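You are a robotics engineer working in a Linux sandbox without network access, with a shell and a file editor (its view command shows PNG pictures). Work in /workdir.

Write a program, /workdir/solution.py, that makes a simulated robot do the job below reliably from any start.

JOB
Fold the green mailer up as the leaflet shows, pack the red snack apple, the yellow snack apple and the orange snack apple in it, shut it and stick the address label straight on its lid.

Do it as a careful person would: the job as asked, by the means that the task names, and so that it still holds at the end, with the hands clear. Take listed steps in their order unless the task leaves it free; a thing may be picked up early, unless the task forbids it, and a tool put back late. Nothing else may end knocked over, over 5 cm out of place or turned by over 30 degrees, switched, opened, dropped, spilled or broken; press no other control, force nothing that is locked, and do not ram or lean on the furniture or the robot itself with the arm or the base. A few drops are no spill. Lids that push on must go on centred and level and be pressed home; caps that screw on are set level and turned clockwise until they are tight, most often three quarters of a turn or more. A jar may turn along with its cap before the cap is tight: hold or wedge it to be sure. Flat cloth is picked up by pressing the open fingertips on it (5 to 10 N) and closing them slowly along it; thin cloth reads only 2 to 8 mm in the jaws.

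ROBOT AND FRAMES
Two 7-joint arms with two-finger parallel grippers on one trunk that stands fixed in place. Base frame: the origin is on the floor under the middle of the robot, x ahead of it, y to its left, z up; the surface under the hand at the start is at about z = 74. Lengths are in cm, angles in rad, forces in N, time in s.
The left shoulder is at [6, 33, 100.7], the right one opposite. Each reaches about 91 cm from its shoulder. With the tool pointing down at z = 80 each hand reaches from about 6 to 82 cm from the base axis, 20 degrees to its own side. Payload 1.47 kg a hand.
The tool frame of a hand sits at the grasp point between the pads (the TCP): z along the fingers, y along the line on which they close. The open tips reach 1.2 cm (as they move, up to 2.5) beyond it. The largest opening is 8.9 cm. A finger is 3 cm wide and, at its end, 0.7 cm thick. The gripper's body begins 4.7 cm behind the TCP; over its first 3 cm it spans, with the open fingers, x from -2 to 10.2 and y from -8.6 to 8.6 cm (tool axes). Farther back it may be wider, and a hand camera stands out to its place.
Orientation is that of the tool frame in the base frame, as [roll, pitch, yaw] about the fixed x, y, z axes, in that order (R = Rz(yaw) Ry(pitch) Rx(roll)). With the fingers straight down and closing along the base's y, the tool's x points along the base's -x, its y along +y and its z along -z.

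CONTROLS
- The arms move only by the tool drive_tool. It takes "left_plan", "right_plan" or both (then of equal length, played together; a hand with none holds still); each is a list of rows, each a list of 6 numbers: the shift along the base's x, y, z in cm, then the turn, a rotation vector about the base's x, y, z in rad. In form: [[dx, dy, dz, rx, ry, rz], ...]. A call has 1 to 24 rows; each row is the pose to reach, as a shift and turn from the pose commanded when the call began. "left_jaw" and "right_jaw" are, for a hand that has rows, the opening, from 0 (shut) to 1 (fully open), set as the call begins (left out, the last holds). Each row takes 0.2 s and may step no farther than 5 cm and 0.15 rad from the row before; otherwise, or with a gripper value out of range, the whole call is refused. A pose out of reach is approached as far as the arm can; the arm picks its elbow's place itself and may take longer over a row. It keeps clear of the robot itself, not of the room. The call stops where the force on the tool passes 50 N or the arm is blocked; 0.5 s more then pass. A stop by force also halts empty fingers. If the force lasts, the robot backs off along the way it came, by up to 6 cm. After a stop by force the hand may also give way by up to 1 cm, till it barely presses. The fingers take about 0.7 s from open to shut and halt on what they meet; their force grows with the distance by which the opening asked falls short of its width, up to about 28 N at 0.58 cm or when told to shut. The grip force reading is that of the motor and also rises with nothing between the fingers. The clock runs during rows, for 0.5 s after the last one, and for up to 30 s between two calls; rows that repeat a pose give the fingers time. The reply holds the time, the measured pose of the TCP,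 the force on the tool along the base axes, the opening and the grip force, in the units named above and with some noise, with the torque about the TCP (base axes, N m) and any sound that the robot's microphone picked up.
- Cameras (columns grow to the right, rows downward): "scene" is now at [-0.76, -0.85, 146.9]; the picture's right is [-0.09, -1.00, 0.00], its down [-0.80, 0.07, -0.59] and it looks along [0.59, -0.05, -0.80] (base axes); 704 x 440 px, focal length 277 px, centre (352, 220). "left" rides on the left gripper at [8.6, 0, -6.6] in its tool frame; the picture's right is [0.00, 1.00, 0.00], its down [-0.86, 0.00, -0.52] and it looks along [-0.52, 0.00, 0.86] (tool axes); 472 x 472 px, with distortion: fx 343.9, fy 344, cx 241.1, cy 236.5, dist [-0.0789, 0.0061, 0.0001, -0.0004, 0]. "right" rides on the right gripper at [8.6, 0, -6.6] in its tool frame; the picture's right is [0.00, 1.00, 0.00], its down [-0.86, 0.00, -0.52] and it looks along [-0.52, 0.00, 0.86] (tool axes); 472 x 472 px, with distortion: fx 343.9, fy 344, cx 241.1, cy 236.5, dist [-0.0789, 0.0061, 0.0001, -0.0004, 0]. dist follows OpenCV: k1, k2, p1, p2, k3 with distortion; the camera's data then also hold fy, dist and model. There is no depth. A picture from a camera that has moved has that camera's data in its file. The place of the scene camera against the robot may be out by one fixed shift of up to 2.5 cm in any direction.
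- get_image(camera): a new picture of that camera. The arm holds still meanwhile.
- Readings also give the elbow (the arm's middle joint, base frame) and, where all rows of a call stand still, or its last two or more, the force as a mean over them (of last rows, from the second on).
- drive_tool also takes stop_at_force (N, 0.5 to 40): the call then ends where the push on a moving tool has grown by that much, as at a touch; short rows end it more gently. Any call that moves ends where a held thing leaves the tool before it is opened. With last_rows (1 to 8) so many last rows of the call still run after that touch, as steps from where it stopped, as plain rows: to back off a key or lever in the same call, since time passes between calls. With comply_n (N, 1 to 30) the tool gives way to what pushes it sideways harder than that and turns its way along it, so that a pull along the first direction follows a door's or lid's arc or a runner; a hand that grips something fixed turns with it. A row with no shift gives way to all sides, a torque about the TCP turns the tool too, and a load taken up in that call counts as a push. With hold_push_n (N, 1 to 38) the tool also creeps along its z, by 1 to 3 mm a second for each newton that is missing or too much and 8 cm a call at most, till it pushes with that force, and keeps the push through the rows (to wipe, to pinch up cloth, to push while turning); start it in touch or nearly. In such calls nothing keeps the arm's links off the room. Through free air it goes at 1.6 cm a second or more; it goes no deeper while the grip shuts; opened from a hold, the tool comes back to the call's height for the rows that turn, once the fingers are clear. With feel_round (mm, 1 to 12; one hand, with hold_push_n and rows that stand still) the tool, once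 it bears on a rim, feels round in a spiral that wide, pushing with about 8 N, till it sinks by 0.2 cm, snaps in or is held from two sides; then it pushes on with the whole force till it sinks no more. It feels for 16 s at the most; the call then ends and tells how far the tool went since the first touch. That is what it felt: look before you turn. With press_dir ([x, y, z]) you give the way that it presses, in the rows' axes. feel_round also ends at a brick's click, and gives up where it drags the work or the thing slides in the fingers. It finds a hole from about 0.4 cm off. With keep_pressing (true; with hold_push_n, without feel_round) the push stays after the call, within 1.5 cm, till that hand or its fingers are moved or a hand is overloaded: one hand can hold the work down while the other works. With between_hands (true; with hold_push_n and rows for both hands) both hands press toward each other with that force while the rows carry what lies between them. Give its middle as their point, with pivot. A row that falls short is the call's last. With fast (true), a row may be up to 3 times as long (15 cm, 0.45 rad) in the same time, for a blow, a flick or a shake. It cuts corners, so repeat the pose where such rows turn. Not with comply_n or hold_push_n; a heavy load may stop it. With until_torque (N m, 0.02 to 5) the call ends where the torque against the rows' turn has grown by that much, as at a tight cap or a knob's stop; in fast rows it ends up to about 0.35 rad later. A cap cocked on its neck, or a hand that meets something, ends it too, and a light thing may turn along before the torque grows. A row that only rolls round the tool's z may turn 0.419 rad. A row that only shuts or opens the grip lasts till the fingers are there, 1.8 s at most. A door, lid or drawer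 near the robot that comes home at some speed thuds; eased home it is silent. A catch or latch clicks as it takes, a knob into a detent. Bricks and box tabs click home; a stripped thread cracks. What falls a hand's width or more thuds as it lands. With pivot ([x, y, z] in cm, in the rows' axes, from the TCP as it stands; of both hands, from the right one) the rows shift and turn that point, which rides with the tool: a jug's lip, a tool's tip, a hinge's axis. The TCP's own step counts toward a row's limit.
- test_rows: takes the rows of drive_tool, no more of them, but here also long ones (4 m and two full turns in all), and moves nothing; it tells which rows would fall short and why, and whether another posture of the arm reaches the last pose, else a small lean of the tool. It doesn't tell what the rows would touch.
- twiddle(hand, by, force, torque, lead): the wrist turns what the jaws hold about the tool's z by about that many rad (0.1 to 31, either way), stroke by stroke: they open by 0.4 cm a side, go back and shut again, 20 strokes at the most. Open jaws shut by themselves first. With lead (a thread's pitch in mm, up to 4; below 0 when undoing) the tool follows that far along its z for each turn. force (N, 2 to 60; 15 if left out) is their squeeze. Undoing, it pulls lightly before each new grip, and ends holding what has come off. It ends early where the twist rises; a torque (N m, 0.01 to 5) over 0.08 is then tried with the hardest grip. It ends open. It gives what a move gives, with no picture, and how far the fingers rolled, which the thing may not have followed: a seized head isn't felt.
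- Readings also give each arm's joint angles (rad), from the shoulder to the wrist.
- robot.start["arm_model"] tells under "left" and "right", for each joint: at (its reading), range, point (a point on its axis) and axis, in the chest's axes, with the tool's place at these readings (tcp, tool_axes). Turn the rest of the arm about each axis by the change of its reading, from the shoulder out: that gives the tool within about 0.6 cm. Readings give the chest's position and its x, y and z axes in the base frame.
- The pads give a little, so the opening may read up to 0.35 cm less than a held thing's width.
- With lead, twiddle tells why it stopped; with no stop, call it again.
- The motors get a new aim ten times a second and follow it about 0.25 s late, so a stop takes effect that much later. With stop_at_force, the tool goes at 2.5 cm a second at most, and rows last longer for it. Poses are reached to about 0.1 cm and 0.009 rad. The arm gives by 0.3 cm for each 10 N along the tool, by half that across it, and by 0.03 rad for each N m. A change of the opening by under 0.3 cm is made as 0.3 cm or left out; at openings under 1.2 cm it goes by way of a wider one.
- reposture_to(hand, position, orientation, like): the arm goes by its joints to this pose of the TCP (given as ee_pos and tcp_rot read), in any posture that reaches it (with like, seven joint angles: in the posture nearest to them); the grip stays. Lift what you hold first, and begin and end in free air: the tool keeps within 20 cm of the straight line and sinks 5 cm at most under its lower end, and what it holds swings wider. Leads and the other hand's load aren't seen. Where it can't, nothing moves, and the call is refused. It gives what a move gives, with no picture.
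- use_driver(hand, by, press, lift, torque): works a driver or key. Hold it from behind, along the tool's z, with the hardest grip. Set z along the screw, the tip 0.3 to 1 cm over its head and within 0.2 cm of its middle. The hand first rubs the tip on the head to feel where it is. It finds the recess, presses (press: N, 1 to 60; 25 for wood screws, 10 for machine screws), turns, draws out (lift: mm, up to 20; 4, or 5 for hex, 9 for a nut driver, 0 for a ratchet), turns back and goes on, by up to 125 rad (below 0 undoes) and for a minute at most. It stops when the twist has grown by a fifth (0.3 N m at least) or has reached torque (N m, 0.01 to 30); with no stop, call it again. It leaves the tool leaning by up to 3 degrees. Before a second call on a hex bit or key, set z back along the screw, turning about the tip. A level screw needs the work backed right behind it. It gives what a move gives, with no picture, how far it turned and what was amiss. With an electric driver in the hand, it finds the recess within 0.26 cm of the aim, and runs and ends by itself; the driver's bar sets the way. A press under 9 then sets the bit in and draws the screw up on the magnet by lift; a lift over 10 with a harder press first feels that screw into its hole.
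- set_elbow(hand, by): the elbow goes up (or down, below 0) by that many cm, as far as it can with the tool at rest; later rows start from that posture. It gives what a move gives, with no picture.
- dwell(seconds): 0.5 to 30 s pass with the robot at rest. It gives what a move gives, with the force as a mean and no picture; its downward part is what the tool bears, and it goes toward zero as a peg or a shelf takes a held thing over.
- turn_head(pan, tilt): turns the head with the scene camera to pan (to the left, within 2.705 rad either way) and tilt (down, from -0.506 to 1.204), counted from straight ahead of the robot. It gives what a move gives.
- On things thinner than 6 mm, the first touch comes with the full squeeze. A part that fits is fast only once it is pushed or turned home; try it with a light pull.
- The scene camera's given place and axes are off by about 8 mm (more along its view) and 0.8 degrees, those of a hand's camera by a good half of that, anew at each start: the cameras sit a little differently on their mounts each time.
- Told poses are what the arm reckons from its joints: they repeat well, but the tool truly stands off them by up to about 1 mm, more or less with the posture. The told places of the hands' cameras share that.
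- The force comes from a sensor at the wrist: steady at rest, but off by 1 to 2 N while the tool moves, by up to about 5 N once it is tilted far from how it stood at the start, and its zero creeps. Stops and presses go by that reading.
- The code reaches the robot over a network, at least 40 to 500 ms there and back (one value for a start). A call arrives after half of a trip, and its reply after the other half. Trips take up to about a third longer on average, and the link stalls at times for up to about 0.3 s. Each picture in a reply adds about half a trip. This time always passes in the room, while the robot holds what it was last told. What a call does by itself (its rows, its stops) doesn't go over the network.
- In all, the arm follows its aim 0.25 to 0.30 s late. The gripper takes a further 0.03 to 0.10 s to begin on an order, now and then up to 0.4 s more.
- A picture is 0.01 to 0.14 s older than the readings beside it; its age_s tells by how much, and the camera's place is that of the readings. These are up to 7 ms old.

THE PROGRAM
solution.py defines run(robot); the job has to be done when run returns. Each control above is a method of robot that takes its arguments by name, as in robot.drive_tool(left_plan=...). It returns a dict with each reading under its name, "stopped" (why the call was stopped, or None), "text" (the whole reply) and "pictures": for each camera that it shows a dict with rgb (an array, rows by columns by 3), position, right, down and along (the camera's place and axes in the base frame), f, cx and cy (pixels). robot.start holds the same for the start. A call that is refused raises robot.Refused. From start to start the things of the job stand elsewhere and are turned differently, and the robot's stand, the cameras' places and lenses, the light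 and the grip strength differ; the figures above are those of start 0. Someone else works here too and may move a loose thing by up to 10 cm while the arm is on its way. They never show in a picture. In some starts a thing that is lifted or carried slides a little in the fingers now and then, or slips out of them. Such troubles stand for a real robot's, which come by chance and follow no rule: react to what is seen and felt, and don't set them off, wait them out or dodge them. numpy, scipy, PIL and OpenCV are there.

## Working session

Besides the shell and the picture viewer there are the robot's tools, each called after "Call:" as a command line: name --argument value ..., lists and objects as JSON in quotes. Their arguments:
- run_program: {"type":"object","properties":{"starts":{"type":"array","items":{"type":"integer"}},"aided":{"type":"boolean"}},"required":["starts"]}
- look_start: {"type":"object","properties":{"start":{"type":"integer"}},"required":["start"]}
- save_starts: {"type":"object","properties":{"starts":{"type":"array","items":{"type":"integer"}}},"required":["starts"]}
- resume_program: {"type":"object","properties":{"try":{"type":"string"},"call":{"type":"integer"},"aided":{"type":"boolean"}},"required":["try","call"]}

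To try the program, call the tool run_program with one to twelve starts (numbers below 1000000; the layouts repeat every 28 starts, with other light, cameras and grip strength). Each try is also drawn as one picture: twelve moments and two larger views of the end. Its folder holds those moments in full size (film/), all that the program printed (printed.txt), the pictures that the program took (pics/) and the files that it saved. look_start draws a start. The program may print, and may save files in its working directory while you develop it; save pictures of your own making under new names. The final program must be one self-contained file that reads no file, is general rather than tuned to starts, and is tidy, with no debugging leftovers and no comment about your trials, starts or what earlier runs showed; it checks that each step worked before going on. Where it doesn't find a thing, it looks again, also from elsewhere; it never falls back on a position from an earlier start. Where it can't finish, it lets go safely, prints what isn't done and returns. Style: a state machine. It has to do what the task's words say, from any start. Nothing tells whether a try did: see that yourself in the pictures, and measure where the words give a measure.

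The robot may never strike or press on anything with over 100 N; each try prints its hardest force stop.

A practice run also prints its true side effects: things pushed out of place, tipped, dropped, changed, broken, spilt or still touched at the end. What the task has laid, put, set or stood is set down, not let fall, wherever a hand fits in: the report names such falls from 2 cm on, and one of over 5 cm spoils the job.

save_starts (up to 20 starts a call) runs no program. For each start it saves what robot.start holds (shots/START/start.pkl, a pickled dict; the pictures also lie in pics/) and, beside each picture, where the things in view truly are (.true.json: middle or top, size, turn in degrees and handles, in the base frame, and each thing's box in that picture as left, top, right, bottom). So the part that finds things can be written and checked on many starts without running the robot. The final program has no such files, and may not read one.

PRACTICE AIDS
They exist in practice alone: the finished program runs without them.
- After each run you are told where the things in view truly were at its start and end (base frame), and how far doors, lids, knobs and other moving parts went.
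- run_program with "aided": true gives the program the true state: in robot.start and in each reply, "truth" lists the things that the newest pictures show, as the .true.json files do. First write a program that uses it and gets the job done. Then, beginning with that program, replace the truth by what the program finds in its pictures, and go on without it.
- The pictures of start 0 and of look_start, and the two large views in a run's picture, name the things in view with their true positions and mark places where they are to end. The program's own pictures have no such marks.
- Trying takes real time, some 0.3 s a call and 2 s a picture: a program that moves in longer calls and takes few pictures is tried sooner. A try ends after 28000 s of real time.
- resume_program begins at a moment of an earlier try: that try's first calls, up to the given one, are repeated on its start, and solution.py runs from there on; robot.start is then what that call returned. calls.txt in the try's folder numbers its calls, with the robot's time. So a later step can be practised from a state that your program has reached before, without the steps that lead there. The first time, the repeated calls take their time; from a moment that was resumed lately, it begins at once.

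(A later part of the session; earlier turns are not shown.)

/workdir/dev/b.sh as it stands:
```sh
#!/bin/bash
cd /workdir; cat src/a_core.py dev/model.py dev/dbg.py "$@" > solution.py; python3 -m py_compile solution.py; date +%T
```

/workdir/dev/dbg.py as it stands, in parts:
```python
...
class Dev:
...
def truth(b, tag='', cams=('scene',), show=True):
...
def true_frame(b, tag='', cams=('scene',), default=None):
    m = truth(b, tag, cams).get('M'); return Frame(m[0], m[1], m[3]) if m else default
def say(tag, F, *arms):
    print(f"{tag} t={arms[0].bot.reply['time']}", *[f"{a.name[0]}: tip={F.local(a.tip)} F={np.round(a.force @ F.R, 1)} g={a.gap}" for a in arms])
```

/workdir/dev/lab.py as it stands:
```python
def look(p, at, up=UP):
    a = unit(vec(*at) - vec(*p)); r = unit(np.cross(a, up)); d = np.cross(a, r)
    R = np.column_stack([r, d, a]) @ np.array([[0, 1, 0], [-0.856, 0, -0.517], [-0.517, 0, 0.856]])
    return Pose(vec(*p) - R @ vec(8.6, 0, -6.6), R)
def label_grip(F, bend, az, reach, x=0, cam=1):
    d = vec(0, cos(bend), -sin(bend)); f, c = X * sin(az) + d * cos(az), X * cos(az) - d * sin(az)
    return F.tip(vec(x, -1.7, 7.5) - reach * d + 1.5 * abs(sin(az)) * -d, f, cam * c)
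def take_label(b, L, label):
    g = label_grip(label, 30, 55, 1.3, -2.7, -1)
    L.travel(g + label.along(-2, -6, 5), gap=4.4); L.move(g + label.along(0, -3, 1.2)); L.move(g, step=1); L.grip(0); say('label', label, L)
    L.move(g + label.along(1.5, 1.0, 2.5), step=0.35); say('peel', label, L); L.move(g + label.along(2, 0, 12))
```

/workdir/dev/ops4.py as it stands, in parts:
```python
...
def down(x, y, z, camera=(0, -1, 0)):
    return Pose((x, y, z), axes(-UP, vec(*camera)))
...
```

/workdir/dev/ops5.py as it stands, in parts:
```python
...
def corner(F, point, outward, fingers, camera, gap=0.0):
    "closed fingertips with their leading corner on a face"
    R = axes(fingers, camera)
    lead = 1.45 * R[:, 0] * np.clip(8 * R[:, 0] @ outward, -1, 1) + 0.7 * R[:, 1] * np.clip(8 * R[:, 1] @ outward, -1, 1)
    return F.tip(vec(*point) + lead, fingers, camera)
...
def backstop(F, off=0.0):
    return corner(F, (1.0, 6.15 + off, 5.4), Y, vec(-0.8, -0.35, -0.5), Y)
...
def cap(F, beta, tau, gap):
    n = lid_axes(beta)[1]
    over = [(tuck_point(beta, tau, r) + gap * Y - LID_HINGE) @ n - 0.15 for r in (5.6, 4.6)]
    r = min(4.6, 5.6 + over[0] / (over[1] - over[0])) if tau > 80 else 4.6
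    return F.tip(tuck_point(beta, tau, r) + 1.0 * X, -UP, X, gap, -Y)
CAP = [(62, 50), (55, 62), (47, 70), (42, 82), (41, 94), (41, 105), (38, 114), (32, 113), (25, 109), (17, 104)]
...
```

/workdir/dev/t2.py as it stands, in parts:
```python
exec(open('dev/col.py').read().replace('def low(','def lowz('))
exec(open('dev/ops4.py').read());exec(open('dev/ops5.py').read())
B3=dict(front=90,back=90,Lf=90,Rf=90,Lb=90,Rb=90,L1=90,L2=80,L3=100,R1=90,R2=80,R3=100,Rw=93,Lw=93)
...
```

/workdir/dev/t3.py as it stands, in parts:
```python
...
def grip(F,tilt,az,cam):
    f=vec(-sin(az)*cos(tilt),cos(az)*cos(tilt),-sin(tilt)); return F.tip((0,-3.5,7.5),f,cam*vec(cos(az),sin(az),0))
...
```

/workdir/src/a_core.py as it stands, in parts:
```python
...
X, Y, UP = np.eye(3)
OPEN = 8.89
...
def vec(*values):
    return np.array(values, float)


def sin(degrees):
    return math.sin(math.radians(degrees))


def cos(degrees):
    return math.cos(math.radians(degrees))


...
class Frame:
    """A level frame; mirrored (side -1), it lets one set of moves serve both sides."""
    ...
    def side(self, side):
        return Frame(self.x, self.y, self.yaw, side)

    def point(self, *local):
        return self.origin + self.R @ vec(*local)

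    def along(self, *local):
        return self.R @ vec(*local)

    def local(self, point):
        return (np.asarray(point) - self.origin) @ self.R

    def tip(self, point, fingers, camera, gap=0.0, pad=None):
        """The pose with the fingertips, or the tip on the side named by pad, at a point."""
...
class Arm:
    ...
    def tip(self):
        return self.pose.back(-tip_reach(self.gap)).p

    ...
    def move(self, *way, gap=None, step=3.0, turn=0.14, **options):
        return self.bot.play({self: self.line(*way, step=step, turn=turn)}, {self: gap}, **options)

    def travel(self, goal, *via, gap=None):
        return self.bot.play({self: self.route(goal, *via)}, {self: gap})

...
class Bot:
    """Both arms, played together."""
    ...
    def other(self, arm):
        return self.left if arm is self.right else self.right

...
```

```bash
cd /workdir; cut -c1-200 runs/043_start7/printed.txt | head -36; ls runs/043_start7/pics/*.png | tr '\n' ' ' | sed 's#runs/043_start7/pics/##g'
```

```text
put t=415.5 r: tip=[-4.56  2.19  2.09] F=[-0.6  0.2 -0.3] g=5.19
ANG packed (48.5, -8.9, 74.1, -90.0, 0) LfrontE=90 Linner=99 Louter=90 Ltop=80 Rtop=81 back=90 front=89 lid=-1
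5.19 [[50.4, -4.9, 76.8], [57.9, -51.9, 76.6], [67.0, -49.0, 76.6]]
put t=433.6 r: tip=[3.97 2.18 2.  ] F=[-0.5  0.2 -0.5] g=5.19
ANG packed (48.5, -8.9, 74.1, -90.0, 0) Ltop=80 RfrontE=90 Rinner=99 Router=90 Rtop=81 back=90 front=89 lid=-1
5.19 [[50.4, -4.9, 76.8], [50.2, -12.8, 76.9], [67.0, -49.0, 76.6]]
put t=451.0 r: tip=[-0.35 -2.41  2.09] F=[-0.2  0.4 -1. ] g=5.28
ANG packed (48.5, -8.9, 74.1, -90.0, 0) LfrontE=90 Linner=99 Ltop=80 RfrontE=90 Rinner=99 Rtop=81 back=90 front=89 lid=-1
5.28 [[50.4, -4.9, 76.8], [50.2, -12.8, 76.9], [46.3, -8.8, 76.9]]
lid t=471.5 l: tip=[ 6.98  5.9  16.88] F=[-1.6  0.2 -0.5] g=0.33
wing flat t=479.9 l: tip=[-7.13  6.18 16.9 ] F=[-1.2  3.1 -0.9] g=0.33 r: tip=[ 4.41  4.45 12.75] F=[ 1.1 -3.8  1.3] g=0.0
ANG  (49.0, -9.0, 74.2, -88.0, 0) LbackE=90 Ltop=80 Lwing=-1 Rinner=99 Router=90 Rtop=81 Rwing=172 back=90
ANG rest (48.4, -8.9, 74.2, -90.0, 0) LbackE=90 Linner=99 Ltop=80 Rinner=99 Router=90 Rtop=81 Rwing=95
pinch t=493.0 l: tip=[-7.    5.93 16.87] F=[ 0.2 -0.  -0.6] g=0.33 r: tip=[ 6.24  5.76 14.97] F=[ 0.9 -0.6  0.4] g=0.69
ANG  (48.4, -8.9, 74.1, -90.0, 0) Linner=99 Ltop=80 Rinner=99 Router=90 Rtop=81 Rwing=172 back=90
wing flat t=511.4 l: tip=[ 4.42  4.55 12.78] F=[ 0.9 -3.3 -0.1] g=0.0 r: tip=[-6.32  5.81 14.96] F=[-1.7  1.8  0.2] g=0.69
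ANG  (48.9, -8.5, 74.2, -94.0, 0) Linner=99 Louter=90 Ltop=80 Lwing=172 RbackE=90 Rtop=81 Rwing=172 back=90
ANG rest (48.9, -8.5, 74.1, -94.0, 0) Louter=90 Ltop=80 Lwing=94 RbackE=90 Rinner=99 Router=90 Rtop=81 Rwing=172
tuck 60 t=523.0 l: tip=[ 2.99  3.58 21.61] F=[-0.4  2.1  3.6] g=0.0 r: tip=[-6.26  5.64 14.97] F=[-0.5 -2.6  0.3] g=0.69
ANG  (48.1, -9.0, 74.1, -89.0, 0) Ltop=80 Lwing=94 Rinner=98 Router=90 Rtop=81 Rwing=172 back=90 front=90 tuck flap=52
tuck t=525.1 l: tip=[ 3.11  0.26 17.51] F=[-0.6  0.3  3.5] g=0.0 r: tip=[-6.24  5.68 14.96] F=[-0.3 -1.5  0.2] g=0.69
ANG  (48.1, -9.0, 74.1, -89.0, 0) Linner=99 Ltop=80 Lwing=94 Rinner=98 Router=90 Rtop=81 Rwing=172 back=90 tuck flap=112
ANG rest (48.3, -8.9, 74.2, -90.0, 0) Ltop=80 Lwing=94 Rinner=98 Router=90 Rtop=81 Rwing=172 back=90 front=90 tuck flap=57
lid down t=531.5 r: tip=[ 6.2  -1.02 10.96] F=[0.9 0.3 4.4] g=0.69
ANG  (48.4, -8.8, 74.1, -90.0, 0) LbackE=90 Linner=99 Louter=90 Ltop=81 Lwing=94 Rinner=98 Router=90 Rtop=81 Rwing=172 back=91 front=90 lid=58 tuck flap=57
ANG lid rest (48.4, -8.7, 74.1, -91.0, 0) LbackE=90 Linner=99 Louter=90 Ltop=81 Lwing=94 Rinner=98 Router=90 Rtop=81 Rwing=104 back=91 front=90 lid=28 tuck flap=57
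cap t=552.1 l: tip=[-0.62  7.53  5.05] F=[ 0.4  0.8 -0.2] g=0.0 r: tip=[ 0.99 -2.04 11.12] F=[-0.  -1.6  1.8] g=7.05
ANG  (48.3, -8.7, 74.1, -90.0, 0) LbackE=90 Linner=99 Louter=90 Ltop=81 Lwing=94 Rtop=81 Rwing=103 back=91 front=90 lid=48 tuck flap=94
cap t=553.7 l: tip=[-0.6   7.52  5.04] F=[ 0.6  2.1 -0.2] g=0.0 r: tip=[ 1.03 -0.95  9.76] F=[ 0.6 -3.   2.4] g=7.08
ANG  (48.3, -8.7, 74.1, -90.0, 0) LbackE=90 Linner=99 Ltop=81 Lwing=94 Rinner=98 Rtop=81 Rwing=103 back=91 front=90 lid=52 tuck flap=113
cap t=556.0 l: tip=[-0.58  7.46  5.03] F=[ 0.9  0.4 -0.5] g=0.0 r: tip=[ 1.   -1.43  9.08] F=[1.5 0.3 9.4] g=7.17
ANG  (48.3, -8.7, 74.1, -90.0, 0) LbackE=90 Linner=99 Lwing=94 RfrontE=90 Rinner=98 Rtop=81 Rwing=103 back=91 front=90 lid=60 tuck flap=110
eased t=558.1 l: tip=[-0.6   7.48  5.03] F=[ 0.8  0.4 -0.4] g=0.0 r: tip=[ 1.01 -2.11  9.32] F=[-0.  -0.6  2. ] g=8.55
ANG  (48.2, -8.6, 74.1, -90.0, 0) LbackE=90 Lwing=94 RfrontE=90 Rinner=98 Router=90 Rtop=81 Rwing=103 back=91 front=89 lid=57 tuck flap=92
ANG tucked (48.2, -8.6, 74.1, -90.0, 0) LbackE=90 Linner=98 Louter=90 Ltop=81 Lwing=94 Rinner=98 Rtop=81 Rwing=103 back=91 front=89 lid=33 tuck flap=63
pressed t=567.9 l: tip=[-0.59  7.47  5.03] F=[ 0.7  0.2 -0.6] g=0.0 r: tip=[-0.53 -2.96  7.74] F=[-0.4 -1.2  4. ] g=0.0
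266_right.png 277_right.png 288_right.png 299_right.png 301_right.png 308_right.png 317_left.png 319_left.png 324_left.png 326_left.png 328_left.png 330_right.png 331_scene.png 337_right.png 338_scene.png 343_right.png 345_right.png 347_right.png 349_right.png 351_right.png 352_scene.png 356_right.png 359_right.png 360_scene.png 361_left.png 362_scene.png 363_right.png 364_left.png 375_right.png 377_right.png 379_right.png 381_right.png 384_right.png 386_right.png 388_right.png 390_right.png 392_right.png 394_right.png 
```

View /workdir/runs/043_start7/film.png

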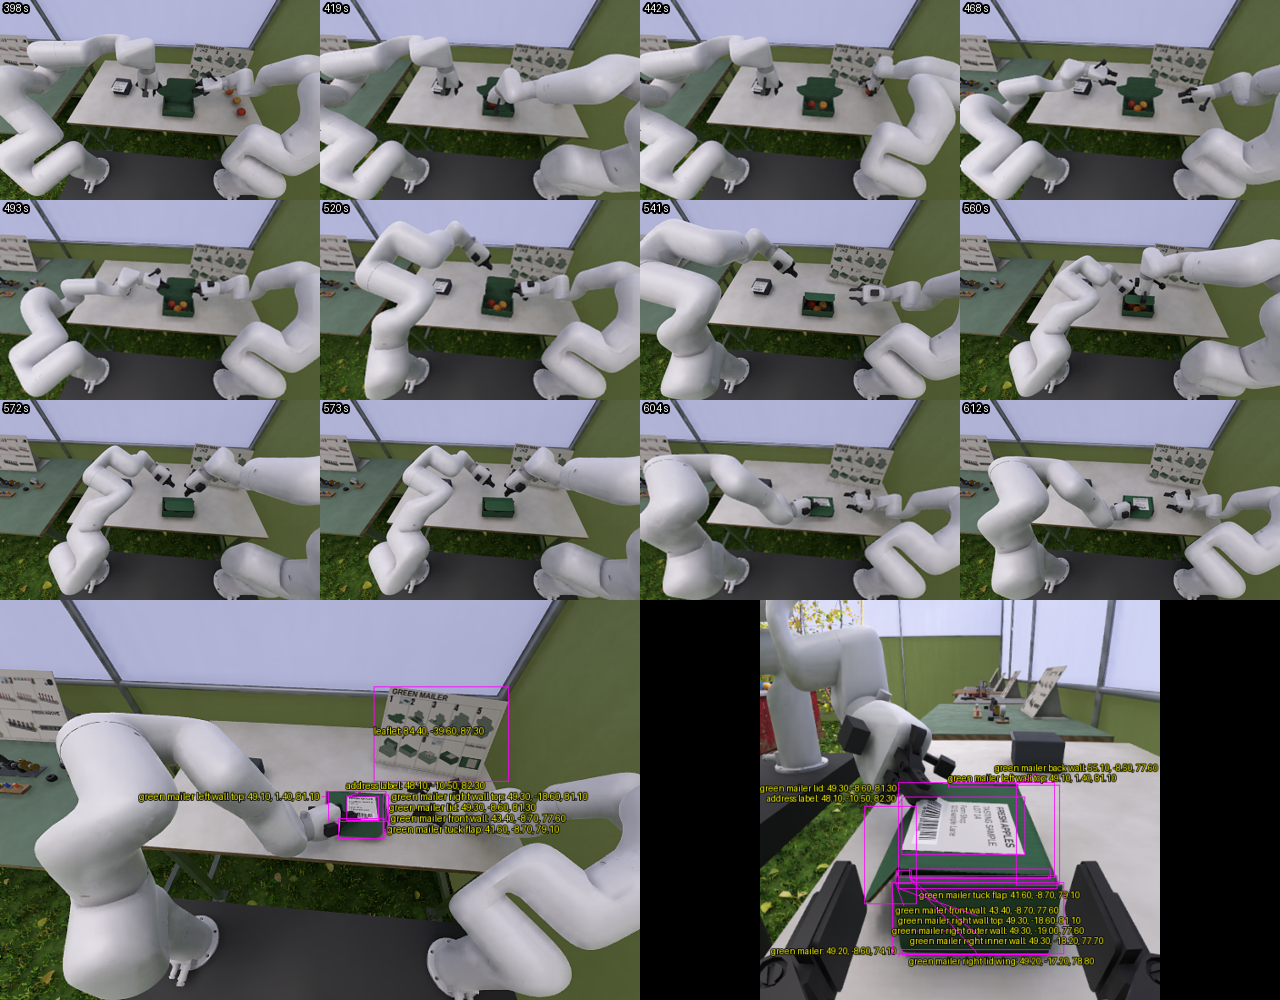

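```bash
cd /workdir; awk '$2>530 && $2<548' runs/043_start7/calls.txt; python3 - <<'E'
s=open('dev/ops5.py').read()
a=s.index('CAP = ')
s=s[:a]+'''CAP = [(62, 50, 0), (55, 62, 0), (47, 70, 0), (42, 82, 0), (41, 94, 0), (41, 105, 0), (38, 114, 0.1), (32, 113, 0.3), (25, 109, 0.5), (19, 105, 0.6)]
def thumb(F, beta, y, sink):
    return F.tip((1.0, y, 7.2 + (5.9 - y) * math.tan(math.radians(beta)) - sink), -UP, X, 8.5, Y)
def shut(b, arm, box):
    o = b.other(arm); F, G = box.side(arm.side), box.side(o.side); g = 7.0
    o.travel(backstop(G, 4) + G.along(3, 0, 6), gap=0); o.move(backstop(G, 2), backstop(G))
    way = [cap(F, *p[:2], g) + -p[2] * UP for p in CAP]
    arm.travel(way[0] + 5 * UP, F.point(16, -2, 24), gap=g)
    arm.move(*way[:7], step=1.2); say('cap', F, *b.arms); truth(b, '', (arm.name,))
    arm.move(*way[7:9], step=0.7); say('cap', F, *b.arms); truth(b, '', (arm.name,))
    arm.move(*way[9:], step=0.7); say('cap', F, *b.arms); truth(b, '', (arm.name,))
    arm.move(thumb(F, 17, 1.5, 0.5), gap=8.5, step=0.3); say('eased', F, *b.arms); truth(b, '', (arm.name,))
    arm.move(thumb(F, 12, 0.3, 0.4), thumb(F, 6, -1.3, 0.3), step=0.7); say('thumb', F, *b.arms); truth(b, '', (arm.name,))
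    arm.move(thumb(F, 3, -3.0, 0.2), step=0.7)
    arm.move(thumb(F, 0, -3.0, 1.0), step=0.3, stop_at_force=10); say('pressed', F, *b.arms); truth(b, '', (arm.name,))
    arm.move(arm.aim + F.along(0, 0, 4), arm.aim + F.along(3, 0, 12)); o.move(backstop(G, 3) + G.along(3, 0, 8)); truth(b, 'shut', (arm.name, 'scene', o.name))
'''
open('dev/ops5.py','w').write(s)
E
cat >> dev/lab.py <<'E'
def dab(F, x, y, z): return corner(F, (x, y, z), UP, vec(-sin(20), 0, -cos(20)), Y) if 0 else F.tip((x, y, z), -UP, X)
def lay_label(b, L, R, box):
    p = box.point(2, 0.15, 0); goal = Frame(p[0], p[1], box.yaw)
    def pose(s, bend): return label_grip(goal, bend, 55, 1.3, -2.7, -1) + goal.along(0, 7.5 * (1 - cos(s)), 7.5 * sin(s) - 0.15)
    L.travel(pose(36, 18) + 6 * UP); L.move(pose(36, 18) + 1.5 * UP); print(truth(b, '', ('right',), False).get('L'))
    for s, bend in ((36, 18), (30, 20), (22, 24), (14, 28), (7, 33), (1, 36)):
        L.move(pose(s, bend), step=0.7); say('lay', goal, L); d = truth(b, '', ('right',), False); print(d.get('L'), d.get('M'))
    R.travel(dab(goal, 3.3, 3.3, 14), gap=0); R.move(dab(goal, 3.3, 3.3, 8.2)); R.move(dab(goal, 3.3, 3.3, 6), step=0.3, stop_at_force=4); say('dab', goal, L, R)
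    z = goal.local(R.tip)[2]
    L.grip(1.6); L.move(L.aim + goal.along(-2, -2.5, 1.2), step=0.8); say('off', goal, L, R); L.move(L.aim + goal.along(-10, -3, 12))
    print(truth(b, '', ('right', 'scene'), False).get('L'))
    for y in (3.3, 0, -3.3):
        for x in (3.3, 0, -3.3):
            R.move(R.aim + 0.8 * UP, dab(goal, x, y, z + 0.8), dab(goal, x, y, z - 0.15), step=2); say('dab', goal, R)
    R.move(R.aim + goal.along(3, 0, 16)); print(truth(b, 'end', ('right', 'scene')).get('L'))
E
cat > dev/r.py <<'E'
def run(robot):
    b = Bot(Dev(robot)); L, R = b.arms
    box = Frame(48.4, -8.8, -90)
    shut(b, R, box)
    box = true_frame(b, 'box', ('scene', 'right', 'left'), box)
    R.travel(look(box.point(26, 0, 20), box.point(0, 0, 9), UP), gap=OPEN)
    L.travel(down(45, 30, 100, (1, 0, 0)))
    take_label(b, L, Frame(60.8, 35.2, -94))
    lay_label(b, L, R, box)
E
dev/b.sh dev/ops4.py dev/ops5.py dev/lab.py dev/r.py; python3 dev/mock.py | grep '#' | cut -c1-150
```

```text
278 531.5 s drive_tool
279 531.8 s get_image
280 532.1 s get_image
281 534.3 s drive_tool
282 535.9 s drive_tool
283 536.8 s drive_tool
284 538.4 s drive_tool
285 540.6 s drive_tool
286 540.8 s get_image
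287 541.1 s get_image
288 543.2 s drive_tool
289 544.8 s drive_tool
12:45:41
   #22 lay_label:476 n=10 near=37 !l J3 0.2 J4 2.7 J5[1.4,2.8] J6[0.85,1.4] J7[-1.1,-0.5] e=0.000
   #23 lay_label:476 n=2 near=37 !l J3 0.1 J4 2.5 J5[2.8,2.8] J6[0.92,1.0] J7[-1.2,-1.2] e=0.000
   #24 lay_label:478 n=3 near=36 !l J3 0.0 J4 2.5 J5[2.8,2.8] J6[1.00,1.0] J7[-1.2,-1.2] e=0.000
   #25 lay_label:478 n=1 near=37 !l J3 0.0 J4 2.5 J5[2.8,2.8] J6[1.02,1.0] J7[-1.2,-1.2] e=0.000
   #26 lay_label:478 n=2 near=37 !l J3 0.0 J4 2.5 J5[2.8,2.8] J6[0.97,1.0] J7[-1.1,-1.1] e=0.000
   #27 lay_label:478 n=2 near=37 !l J3 0.0 J4 2.5 J5[2.8,2.8] J6[0.93,1.0] J7[-1.1,-1.0] e=0.000
   #28 lay_label:478 n=1 near=36 !l J3 0.0 J4 2.5 J5[2.7,2.7] J6[0.87,0.9] J7[-0.9,-0.9] e=0.000
   #29 lay_label:478 n=1 near=36 !l J3 0.0 J4 2.4 J5[2.7,2.7] J6[0.84,0.8] J7[-0.8,-0.8] e=0.000
   #34 lay_label:481 n=1 near=19 !l J3 0.0 J4 2.4 J5[2.7,2.7] J6[0.85,0.8] J7[-0.8,-0.8] e=0.000
   #35 lay_label:481 n=5 near=20 !l J3 0.0 J4 2.6 J5[2.7,2.7] J6[0.85,0.9] J7[-0.8,-0.8] e=0.000
   #36 lay_label:481 n=6 near=24 !l J3 0.0 J4 2.8 J5[2.2,2.6] J6[0.57,0.8] J7[-0.8,-0.4] e=0.000
```

Call:
resume_program --try "043_start7" --call 285 --aided true

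```text
start 7: the program ran to its end; ended at 641 s after 69 calls; force stops 0; side effects: none; picture: runs/044_start7/film.png
truly, at the start (base frame, cm): green mailer middle [48.4, 3.6, 74.1], turned -105.0 degrees; snack apple middle [48.2, -34.5, 76.5], turned -3.0 degrees; green mailer inside top [48.8, 3.5, 74.3], turned -105.0 degrees; snack apple middle [62.7, -37.9, 76.6], turned -105.0 degrees; snack apple middle [61.9, -20.2, 76.6], turned -143.0 degrees; address label middle [60.8, 35.2, 81.5], turned -94.0 degrees; green mailer front wall middle [39.4, 6.0, 74.1], turned to 0.0 degrees (shut 90.0, open 0.0); green mailer left front ear middle [42.8, 18.2, 74.1], turned to -0.0 degrees (shut 90.0, open 0.0); green mailer left outer wall middle [52.0, 16.9, 74.1], turned to -0.0 degrees (shut 90.0, open 0.0); green mailer back wall middle [57.4, 1.1, 74.1], turned to -0.0 degrees (shut 90.0, open 0.0); green mailer left wall top middle [53.0, 20.5, 74.1], turned to 0.0 degrees (shut 90.0, open 0.0); green mailer left back ear middle [60.6, 13.3, 74.1], turned to 0.0 degrees (shut 90.0, open 0.0); green mailer right inner wall middle [42.8, -17.0, 74.1], turned to 0.0 degrees (shut 90.0, open 0.0); green mailer right front ear middle [36.2, -6.2, 74.1], turned to -0.0 degrees (shut 90.0, open 0.0); green mailer left inner wall middle [54.0, 24.1, 74.1], turned to 0.0 degrees (shut 90.0, open 0.0); green mailer right outer wall middle [44.8, -9.7, 74.1], turned to -0.0 degrees (shut 90.0, open 0.0)
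truly, at the end (base frame, cm): green mailer middle [44.0, -8.6, 74.1], turned -91.0 degrees; address label middle [44.0, -10.6, 81.0], turned -92.0 degrees; green mailer lid middle [44.0, -8.6, 80.8], turned to 91.5 degrees (shut 90.0, open 0.0); green mailer left wall top middle [44.2, 1.4, 81.1], turned to 80.7 degrees (shut 90.0, open 0.0); green mailer right wall top middle [43.7, -18.6, 81.1], turned to 81.1 degrees (shut 90.0, open 0.0); green mailer left lid wing middle [44.4, 0.4, 78.3], turned to 94.3 degrees (shut 90.0, open 0.0); green mailer front wall middle [38.0, -8.5, 77.6], turned to 89.4 degrees (shut 90.0, open 0.0); green mailer left outer wall middle [44.2, 1.7, 77.6], turned to 89.7 degrees (shut 90.0, open 0.0); green mailer left inner wall middle [44.2, 1.0, 77.8], turned to 98.6 degrees (shut 90.0, open 0.0); green mailer tuck flap middle [38.4, -8.5, 77.5], turned to 88.1 degrees (shut 90.0, open 0.0); green mailer right lid wing middle [43.9, -17.2, 78.3], turned to 103.1 degrees (shut 90.0, open 0.0); green mailer right inner wall middle [43.7, -18.2, 77.8], turned to 98.2 degrees (shut 90.0, open 0.0); green mailer back wall middle [49.8, -8.8, 77.6], turned to 90.8 degrees (shut 90.0, open 0.0); green mailer right outer wall middle [43.7, -19.0, 77.6], turned to 89.7 degrees (shut 90.0, open 0.0); green mailer left back ear middle [47.4, 1.3, 77.4], turned to 89.5 degrees (shut 90.0, open 0.0)
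truly, parts that move: green mailer front wall turns from 90 (shut) to 0 (open) degrees: 0 at the start, 0 to 89.5 on the way, 89.4 at the end; green mailer left front ear turns from 90 (shut) to 0 (open) degrees: -0 at the start, -0 to 89.5 on the way, 89.5 at the end; green mailer left outer wall turns from 90 (shut) to 0 (open) degrees: -0 at the start, -0 to 89.7 on the way, 89.7 at the end; green mailer back wall turns from 90 (shut) to 0 (open) degrees: -0 at the start, -0 to 91.1 on the way, 90.8 at the end; green mailer left wall top turns from 90 (shut) to 0 (open) degrees: 0 at the start, 0 to 80.7 on the way, 80.7 at the end; green mailer left back ear turns from 90 (shut) to 0 (open) degrees: 0 at the start, 0 to 89.5 on the way, 89.5 at the end; green mailer right inner wall turns from 90 (shut) to 0 (open) degrees: 0 at the start, 0 to 98.7 on the way, 98.2 at the end; green mailer right front ear turns from 90 (shut) to 0 (open) degrees: -0 at the start, -0 to 89.5 on the way, 89.5 at the end
64.3 l: tip=[-0.55  7.47  5.25] F=[ 0.8 -0.  -0.6] g=0.0 r: tip=[ 0.92 -6.66  6.82] F=[1.4 3.2 9.3] g=8.67
ANG  (44.1, -8.6, 74.1, -92.0, 0) Lwing=94 RfrontE=90 Rinner=98 Router=90 Rtop=81 Rwing=103 back=91 front=89 lid=91 tuck flap=88
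ANG shut (44.1, -8.6, 74.1, -92.0, 0) LbackE=90 LfrontE=90 Linner=99 Louter=90 Ltop=81 Lwing=94 RfrontE=90 Rinner=98 Router=90 Rtop=81 Rwing=103 back=91 front=89 lid=91 tuck flap=88
ANG box (44.1, -8.6, 74.1, -92.0, 0) LbackE=90 Linner=99 Louter=90 Ltop=81 Lwing=94 RfrontE=90 Rinner=98 Router=90 Rtop=81 Rwing=103 back=91 front=89 lid=91 tuck flap=88
label t=588.7 l: tip=[-2.63 -3.91  8.83] F=[0.9 0.6 1.4] g=0.03
peel t=591.3 l: tip=[-1.24 -2.95 11.25] F=[ 1.  -0.8 -1. ] g=0.03
(44.8, -10.6, 85.7, -98.0, 36)
lay t=598.8 l: tip=[-2.62 -2.73 12.5 ] F=[ 0.8 -0.5 -1.4] g=0.03
(44.8, -10.7, 84.3, -97.0, 36) (44.1, -8.6, 74.1, -92.0, 0)
lay t=600.1 l: tip=[-2.73 -3.11 11.94] F=[ 1.3 -1.1 -1.6] g=0.03
(44.6, -10.6, 83.9, -95.0, 32) (44.1, -8.6, 74.1, -92.0, 0)
lay t=601.6 l: tip=[-2.65 -3.54 11.2 ] F=[ 1.5 -0.8 -1. ] g=0.03
(44.3, -10.7, 83.3, -94.0, 25) (44.1, -8.6, 74.1, -92.0, 0)
lay t=603.2 l: tip=[-2.66 -3.79 10.34] F=[ 0.7 -0.9 -1.4] g=0.03
(44.1, -10.7, 82.9, -93.0, 17) (44.1, -8.6, 74.1, -92.0, 0)
lay t=604.5 l: tip=[-2.65 -3.8   9.64] F=[ 1.2 -1.1 -1.5] g=0.03
(44.1, -10.7, 82.6, -93.0, 11) (44.1, -8.6, 74.1, -92.0, 0)
lay t=605.8 l: tip=[-2.64 -3.83  8.96] F=[ 0.9 -1.  -1.4] g=0.03
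(44.0, -10.7, 82.2, -93.0, 5) (44.1, -8.6, 74.1, -92.0, 0)
dab t=617.1 l: tip=[-2.71 -3.78  8.89] F=[ 1.2 -0.9 -1. ] g=0.03 r: tip=[3.24 3.39 7.23] F=[0.  0.  0.6] g=0.0
off t=620.1 l: tip=[-4.65 -6.21 10.07] F=[ 0.7 -0.8 -0.6] g=1.59 r: tip=[3.24 3.39 7.24] F=[-0.2  0.1  0.5] g=0.0
(43.9, -10.6, 81.0, -92.0, 2)
dab t=624.2 r: tip=[3.32 3.31 7.23] F=[0.8 0.  3.3] g=0.0
dab t=625.8 r: tip=[0.06 3.37 7.23] F=[1.3 0.6 3.5] g=0.0
dab t=627.4 r: tip=[-3.3   3.29  7.25] F=[ 0.5 -0.4  3.4] g=0.0
dab t=629.4 r: tip=[ 3.34 -0.01  7.11] F=[-0.3  0.4  0.5] g=0.0
dab t=631.0 r: tip=[0.  0.  7.1] F=[-0.5  0.2  0.4] g=0.0
dab t=632.7 r: tip=[-3.34 -0.04  7.1 ] F=[-0.6  0.6  1.3] g=0.0
dab t=634.7 r: tip=[ 3.32 -3.32  7.08] F=[-0.4  0.2  0.1] g=0.0
dab t=636.3 r: tip=[-0.05 -3.3   7.1 ] F=[-0.3 -0.  -0.1] g=0.0
dab t=637.9 r: tip=[-3.31 -3.31  7.11] F=[-0.3  0.3  0. ] g=0.0
ANG end (44.0, -8.6, 74.1, -91.0, 0) LbackE=90 Linner=99 Louter=90 Ltop=81 Lwing=94 Rinner=98 Router=90 Rtop=81 Rwing=103 back=91 front=89 lid=92 tuck flap=88
(44.0, -10.6, 81.0, -92.0, 2)
```

```bash
cd /workdir; cut -c1-200 runs/044_start7/printed.txt | head -13
```

```text
cap t=552.6 l: tip=[-0.61  7.52  5.25] F=[ 0.7  2.2 -0.2] g=0.0 r: tip=[ 0.98 -0.86  9.68] F=[ 1.  -3.   2.4] g=7.08
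ANG  (48.5, -8.7, 74.1, -90.0, 0) Linner=99 Ltop=81 Lwing=94 Rinner=98 Rtop=81 Rwing=103 back=91 front=90 lid=52 tuck flap=114
cap t=554.7 l: tip=[-0.6   7.49  5.25] F=[ 0.2  1.7 -0.3] g=0.0 r: tip=[ 0.95 -0.96  9.2 ] F=[ 3.1 -0.9 11.7] g=7.29
ANG  (48.5, -8.7, 74.1, -90.0, 0) Linner=99 Ltop=81 Lwing=94 Rinner=98 Rtop=81 Rwing=103 back=91 front=90 lid=55 tuck flap=115
cap t=556.6 l: tip=[-0.52  7.45  5.25] F=[ 1.2  0.5 -0.6] g=0.0 r: tip=[ 0.94 -1.22  8.77] F=[ 1.2  0.9 11. ] g=7.23
ANG  (48.4, -8.7, 74.1, -90.0, 0) Linner=99 Ltop=81 Lwing=94 Rinner=98 Rtop=81 Rwing=103 back=91 front=90 lid=62 tuck flap=115
eased t=558.6 l: tip=[-0.56  7.46  5.25] F=[ 0.8  0.1 -0.5] g=0.0 r: tip=[ 0.97 -2.26  8.51] F=[0.  2.5 6.1] g=8.61
ANG  (48.4, -8.7, 74.1, -90.0, 0) Lwing=94 RfrontE=90 Rinner=98 Router=90 Rtop=81 Rwing=103 back=91 front=89 lid=68 tuck flap=104
thumb t=560.8 l: tip=[-0.56  7.46  5.25] F=[ 1.1 -0.1 -0.4] g=0.0 r: tip=[ 0.95 -5.2   7.96] F=[-0.2  1.9  4. ] g=8.55
ANG  (45.7, -8.6, 74.1, -91.0, 0) Lwing=94 RfrontE=90 Rinner=98 Router=90 Rtop=81 Rwing=103 back=91 front=89 lid=78 tuck flap=100
pressed t=564.3 l: tip=[-0.55  7.47  5.25] F=[ 0.8 -0.  -0.6] g=0.0 r: tip=[ 0.92 -6.66  6.82] F=[1.4 3.2 9.3] g=8.67
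ANG  (44.1, -8.6, 74.1, -92.0, 0) Lwing=94 RfrontE=90 Rinner=98 Router=90 Rtop=81 Rwing=103 back=91 front=89 lid=91 tuck flap=88
ANG shut (44.1, -8.6, 74.1, -92.0, 0) LbackE=90 LfrontE=90 Linner=99 Louter=90 Ltop=81 Lwing=94 RfrontE=90 Rinner=98 Router=90 Rtop=81 Rwing=103 back=91 front=89 lid=91 tuck flap=88
```

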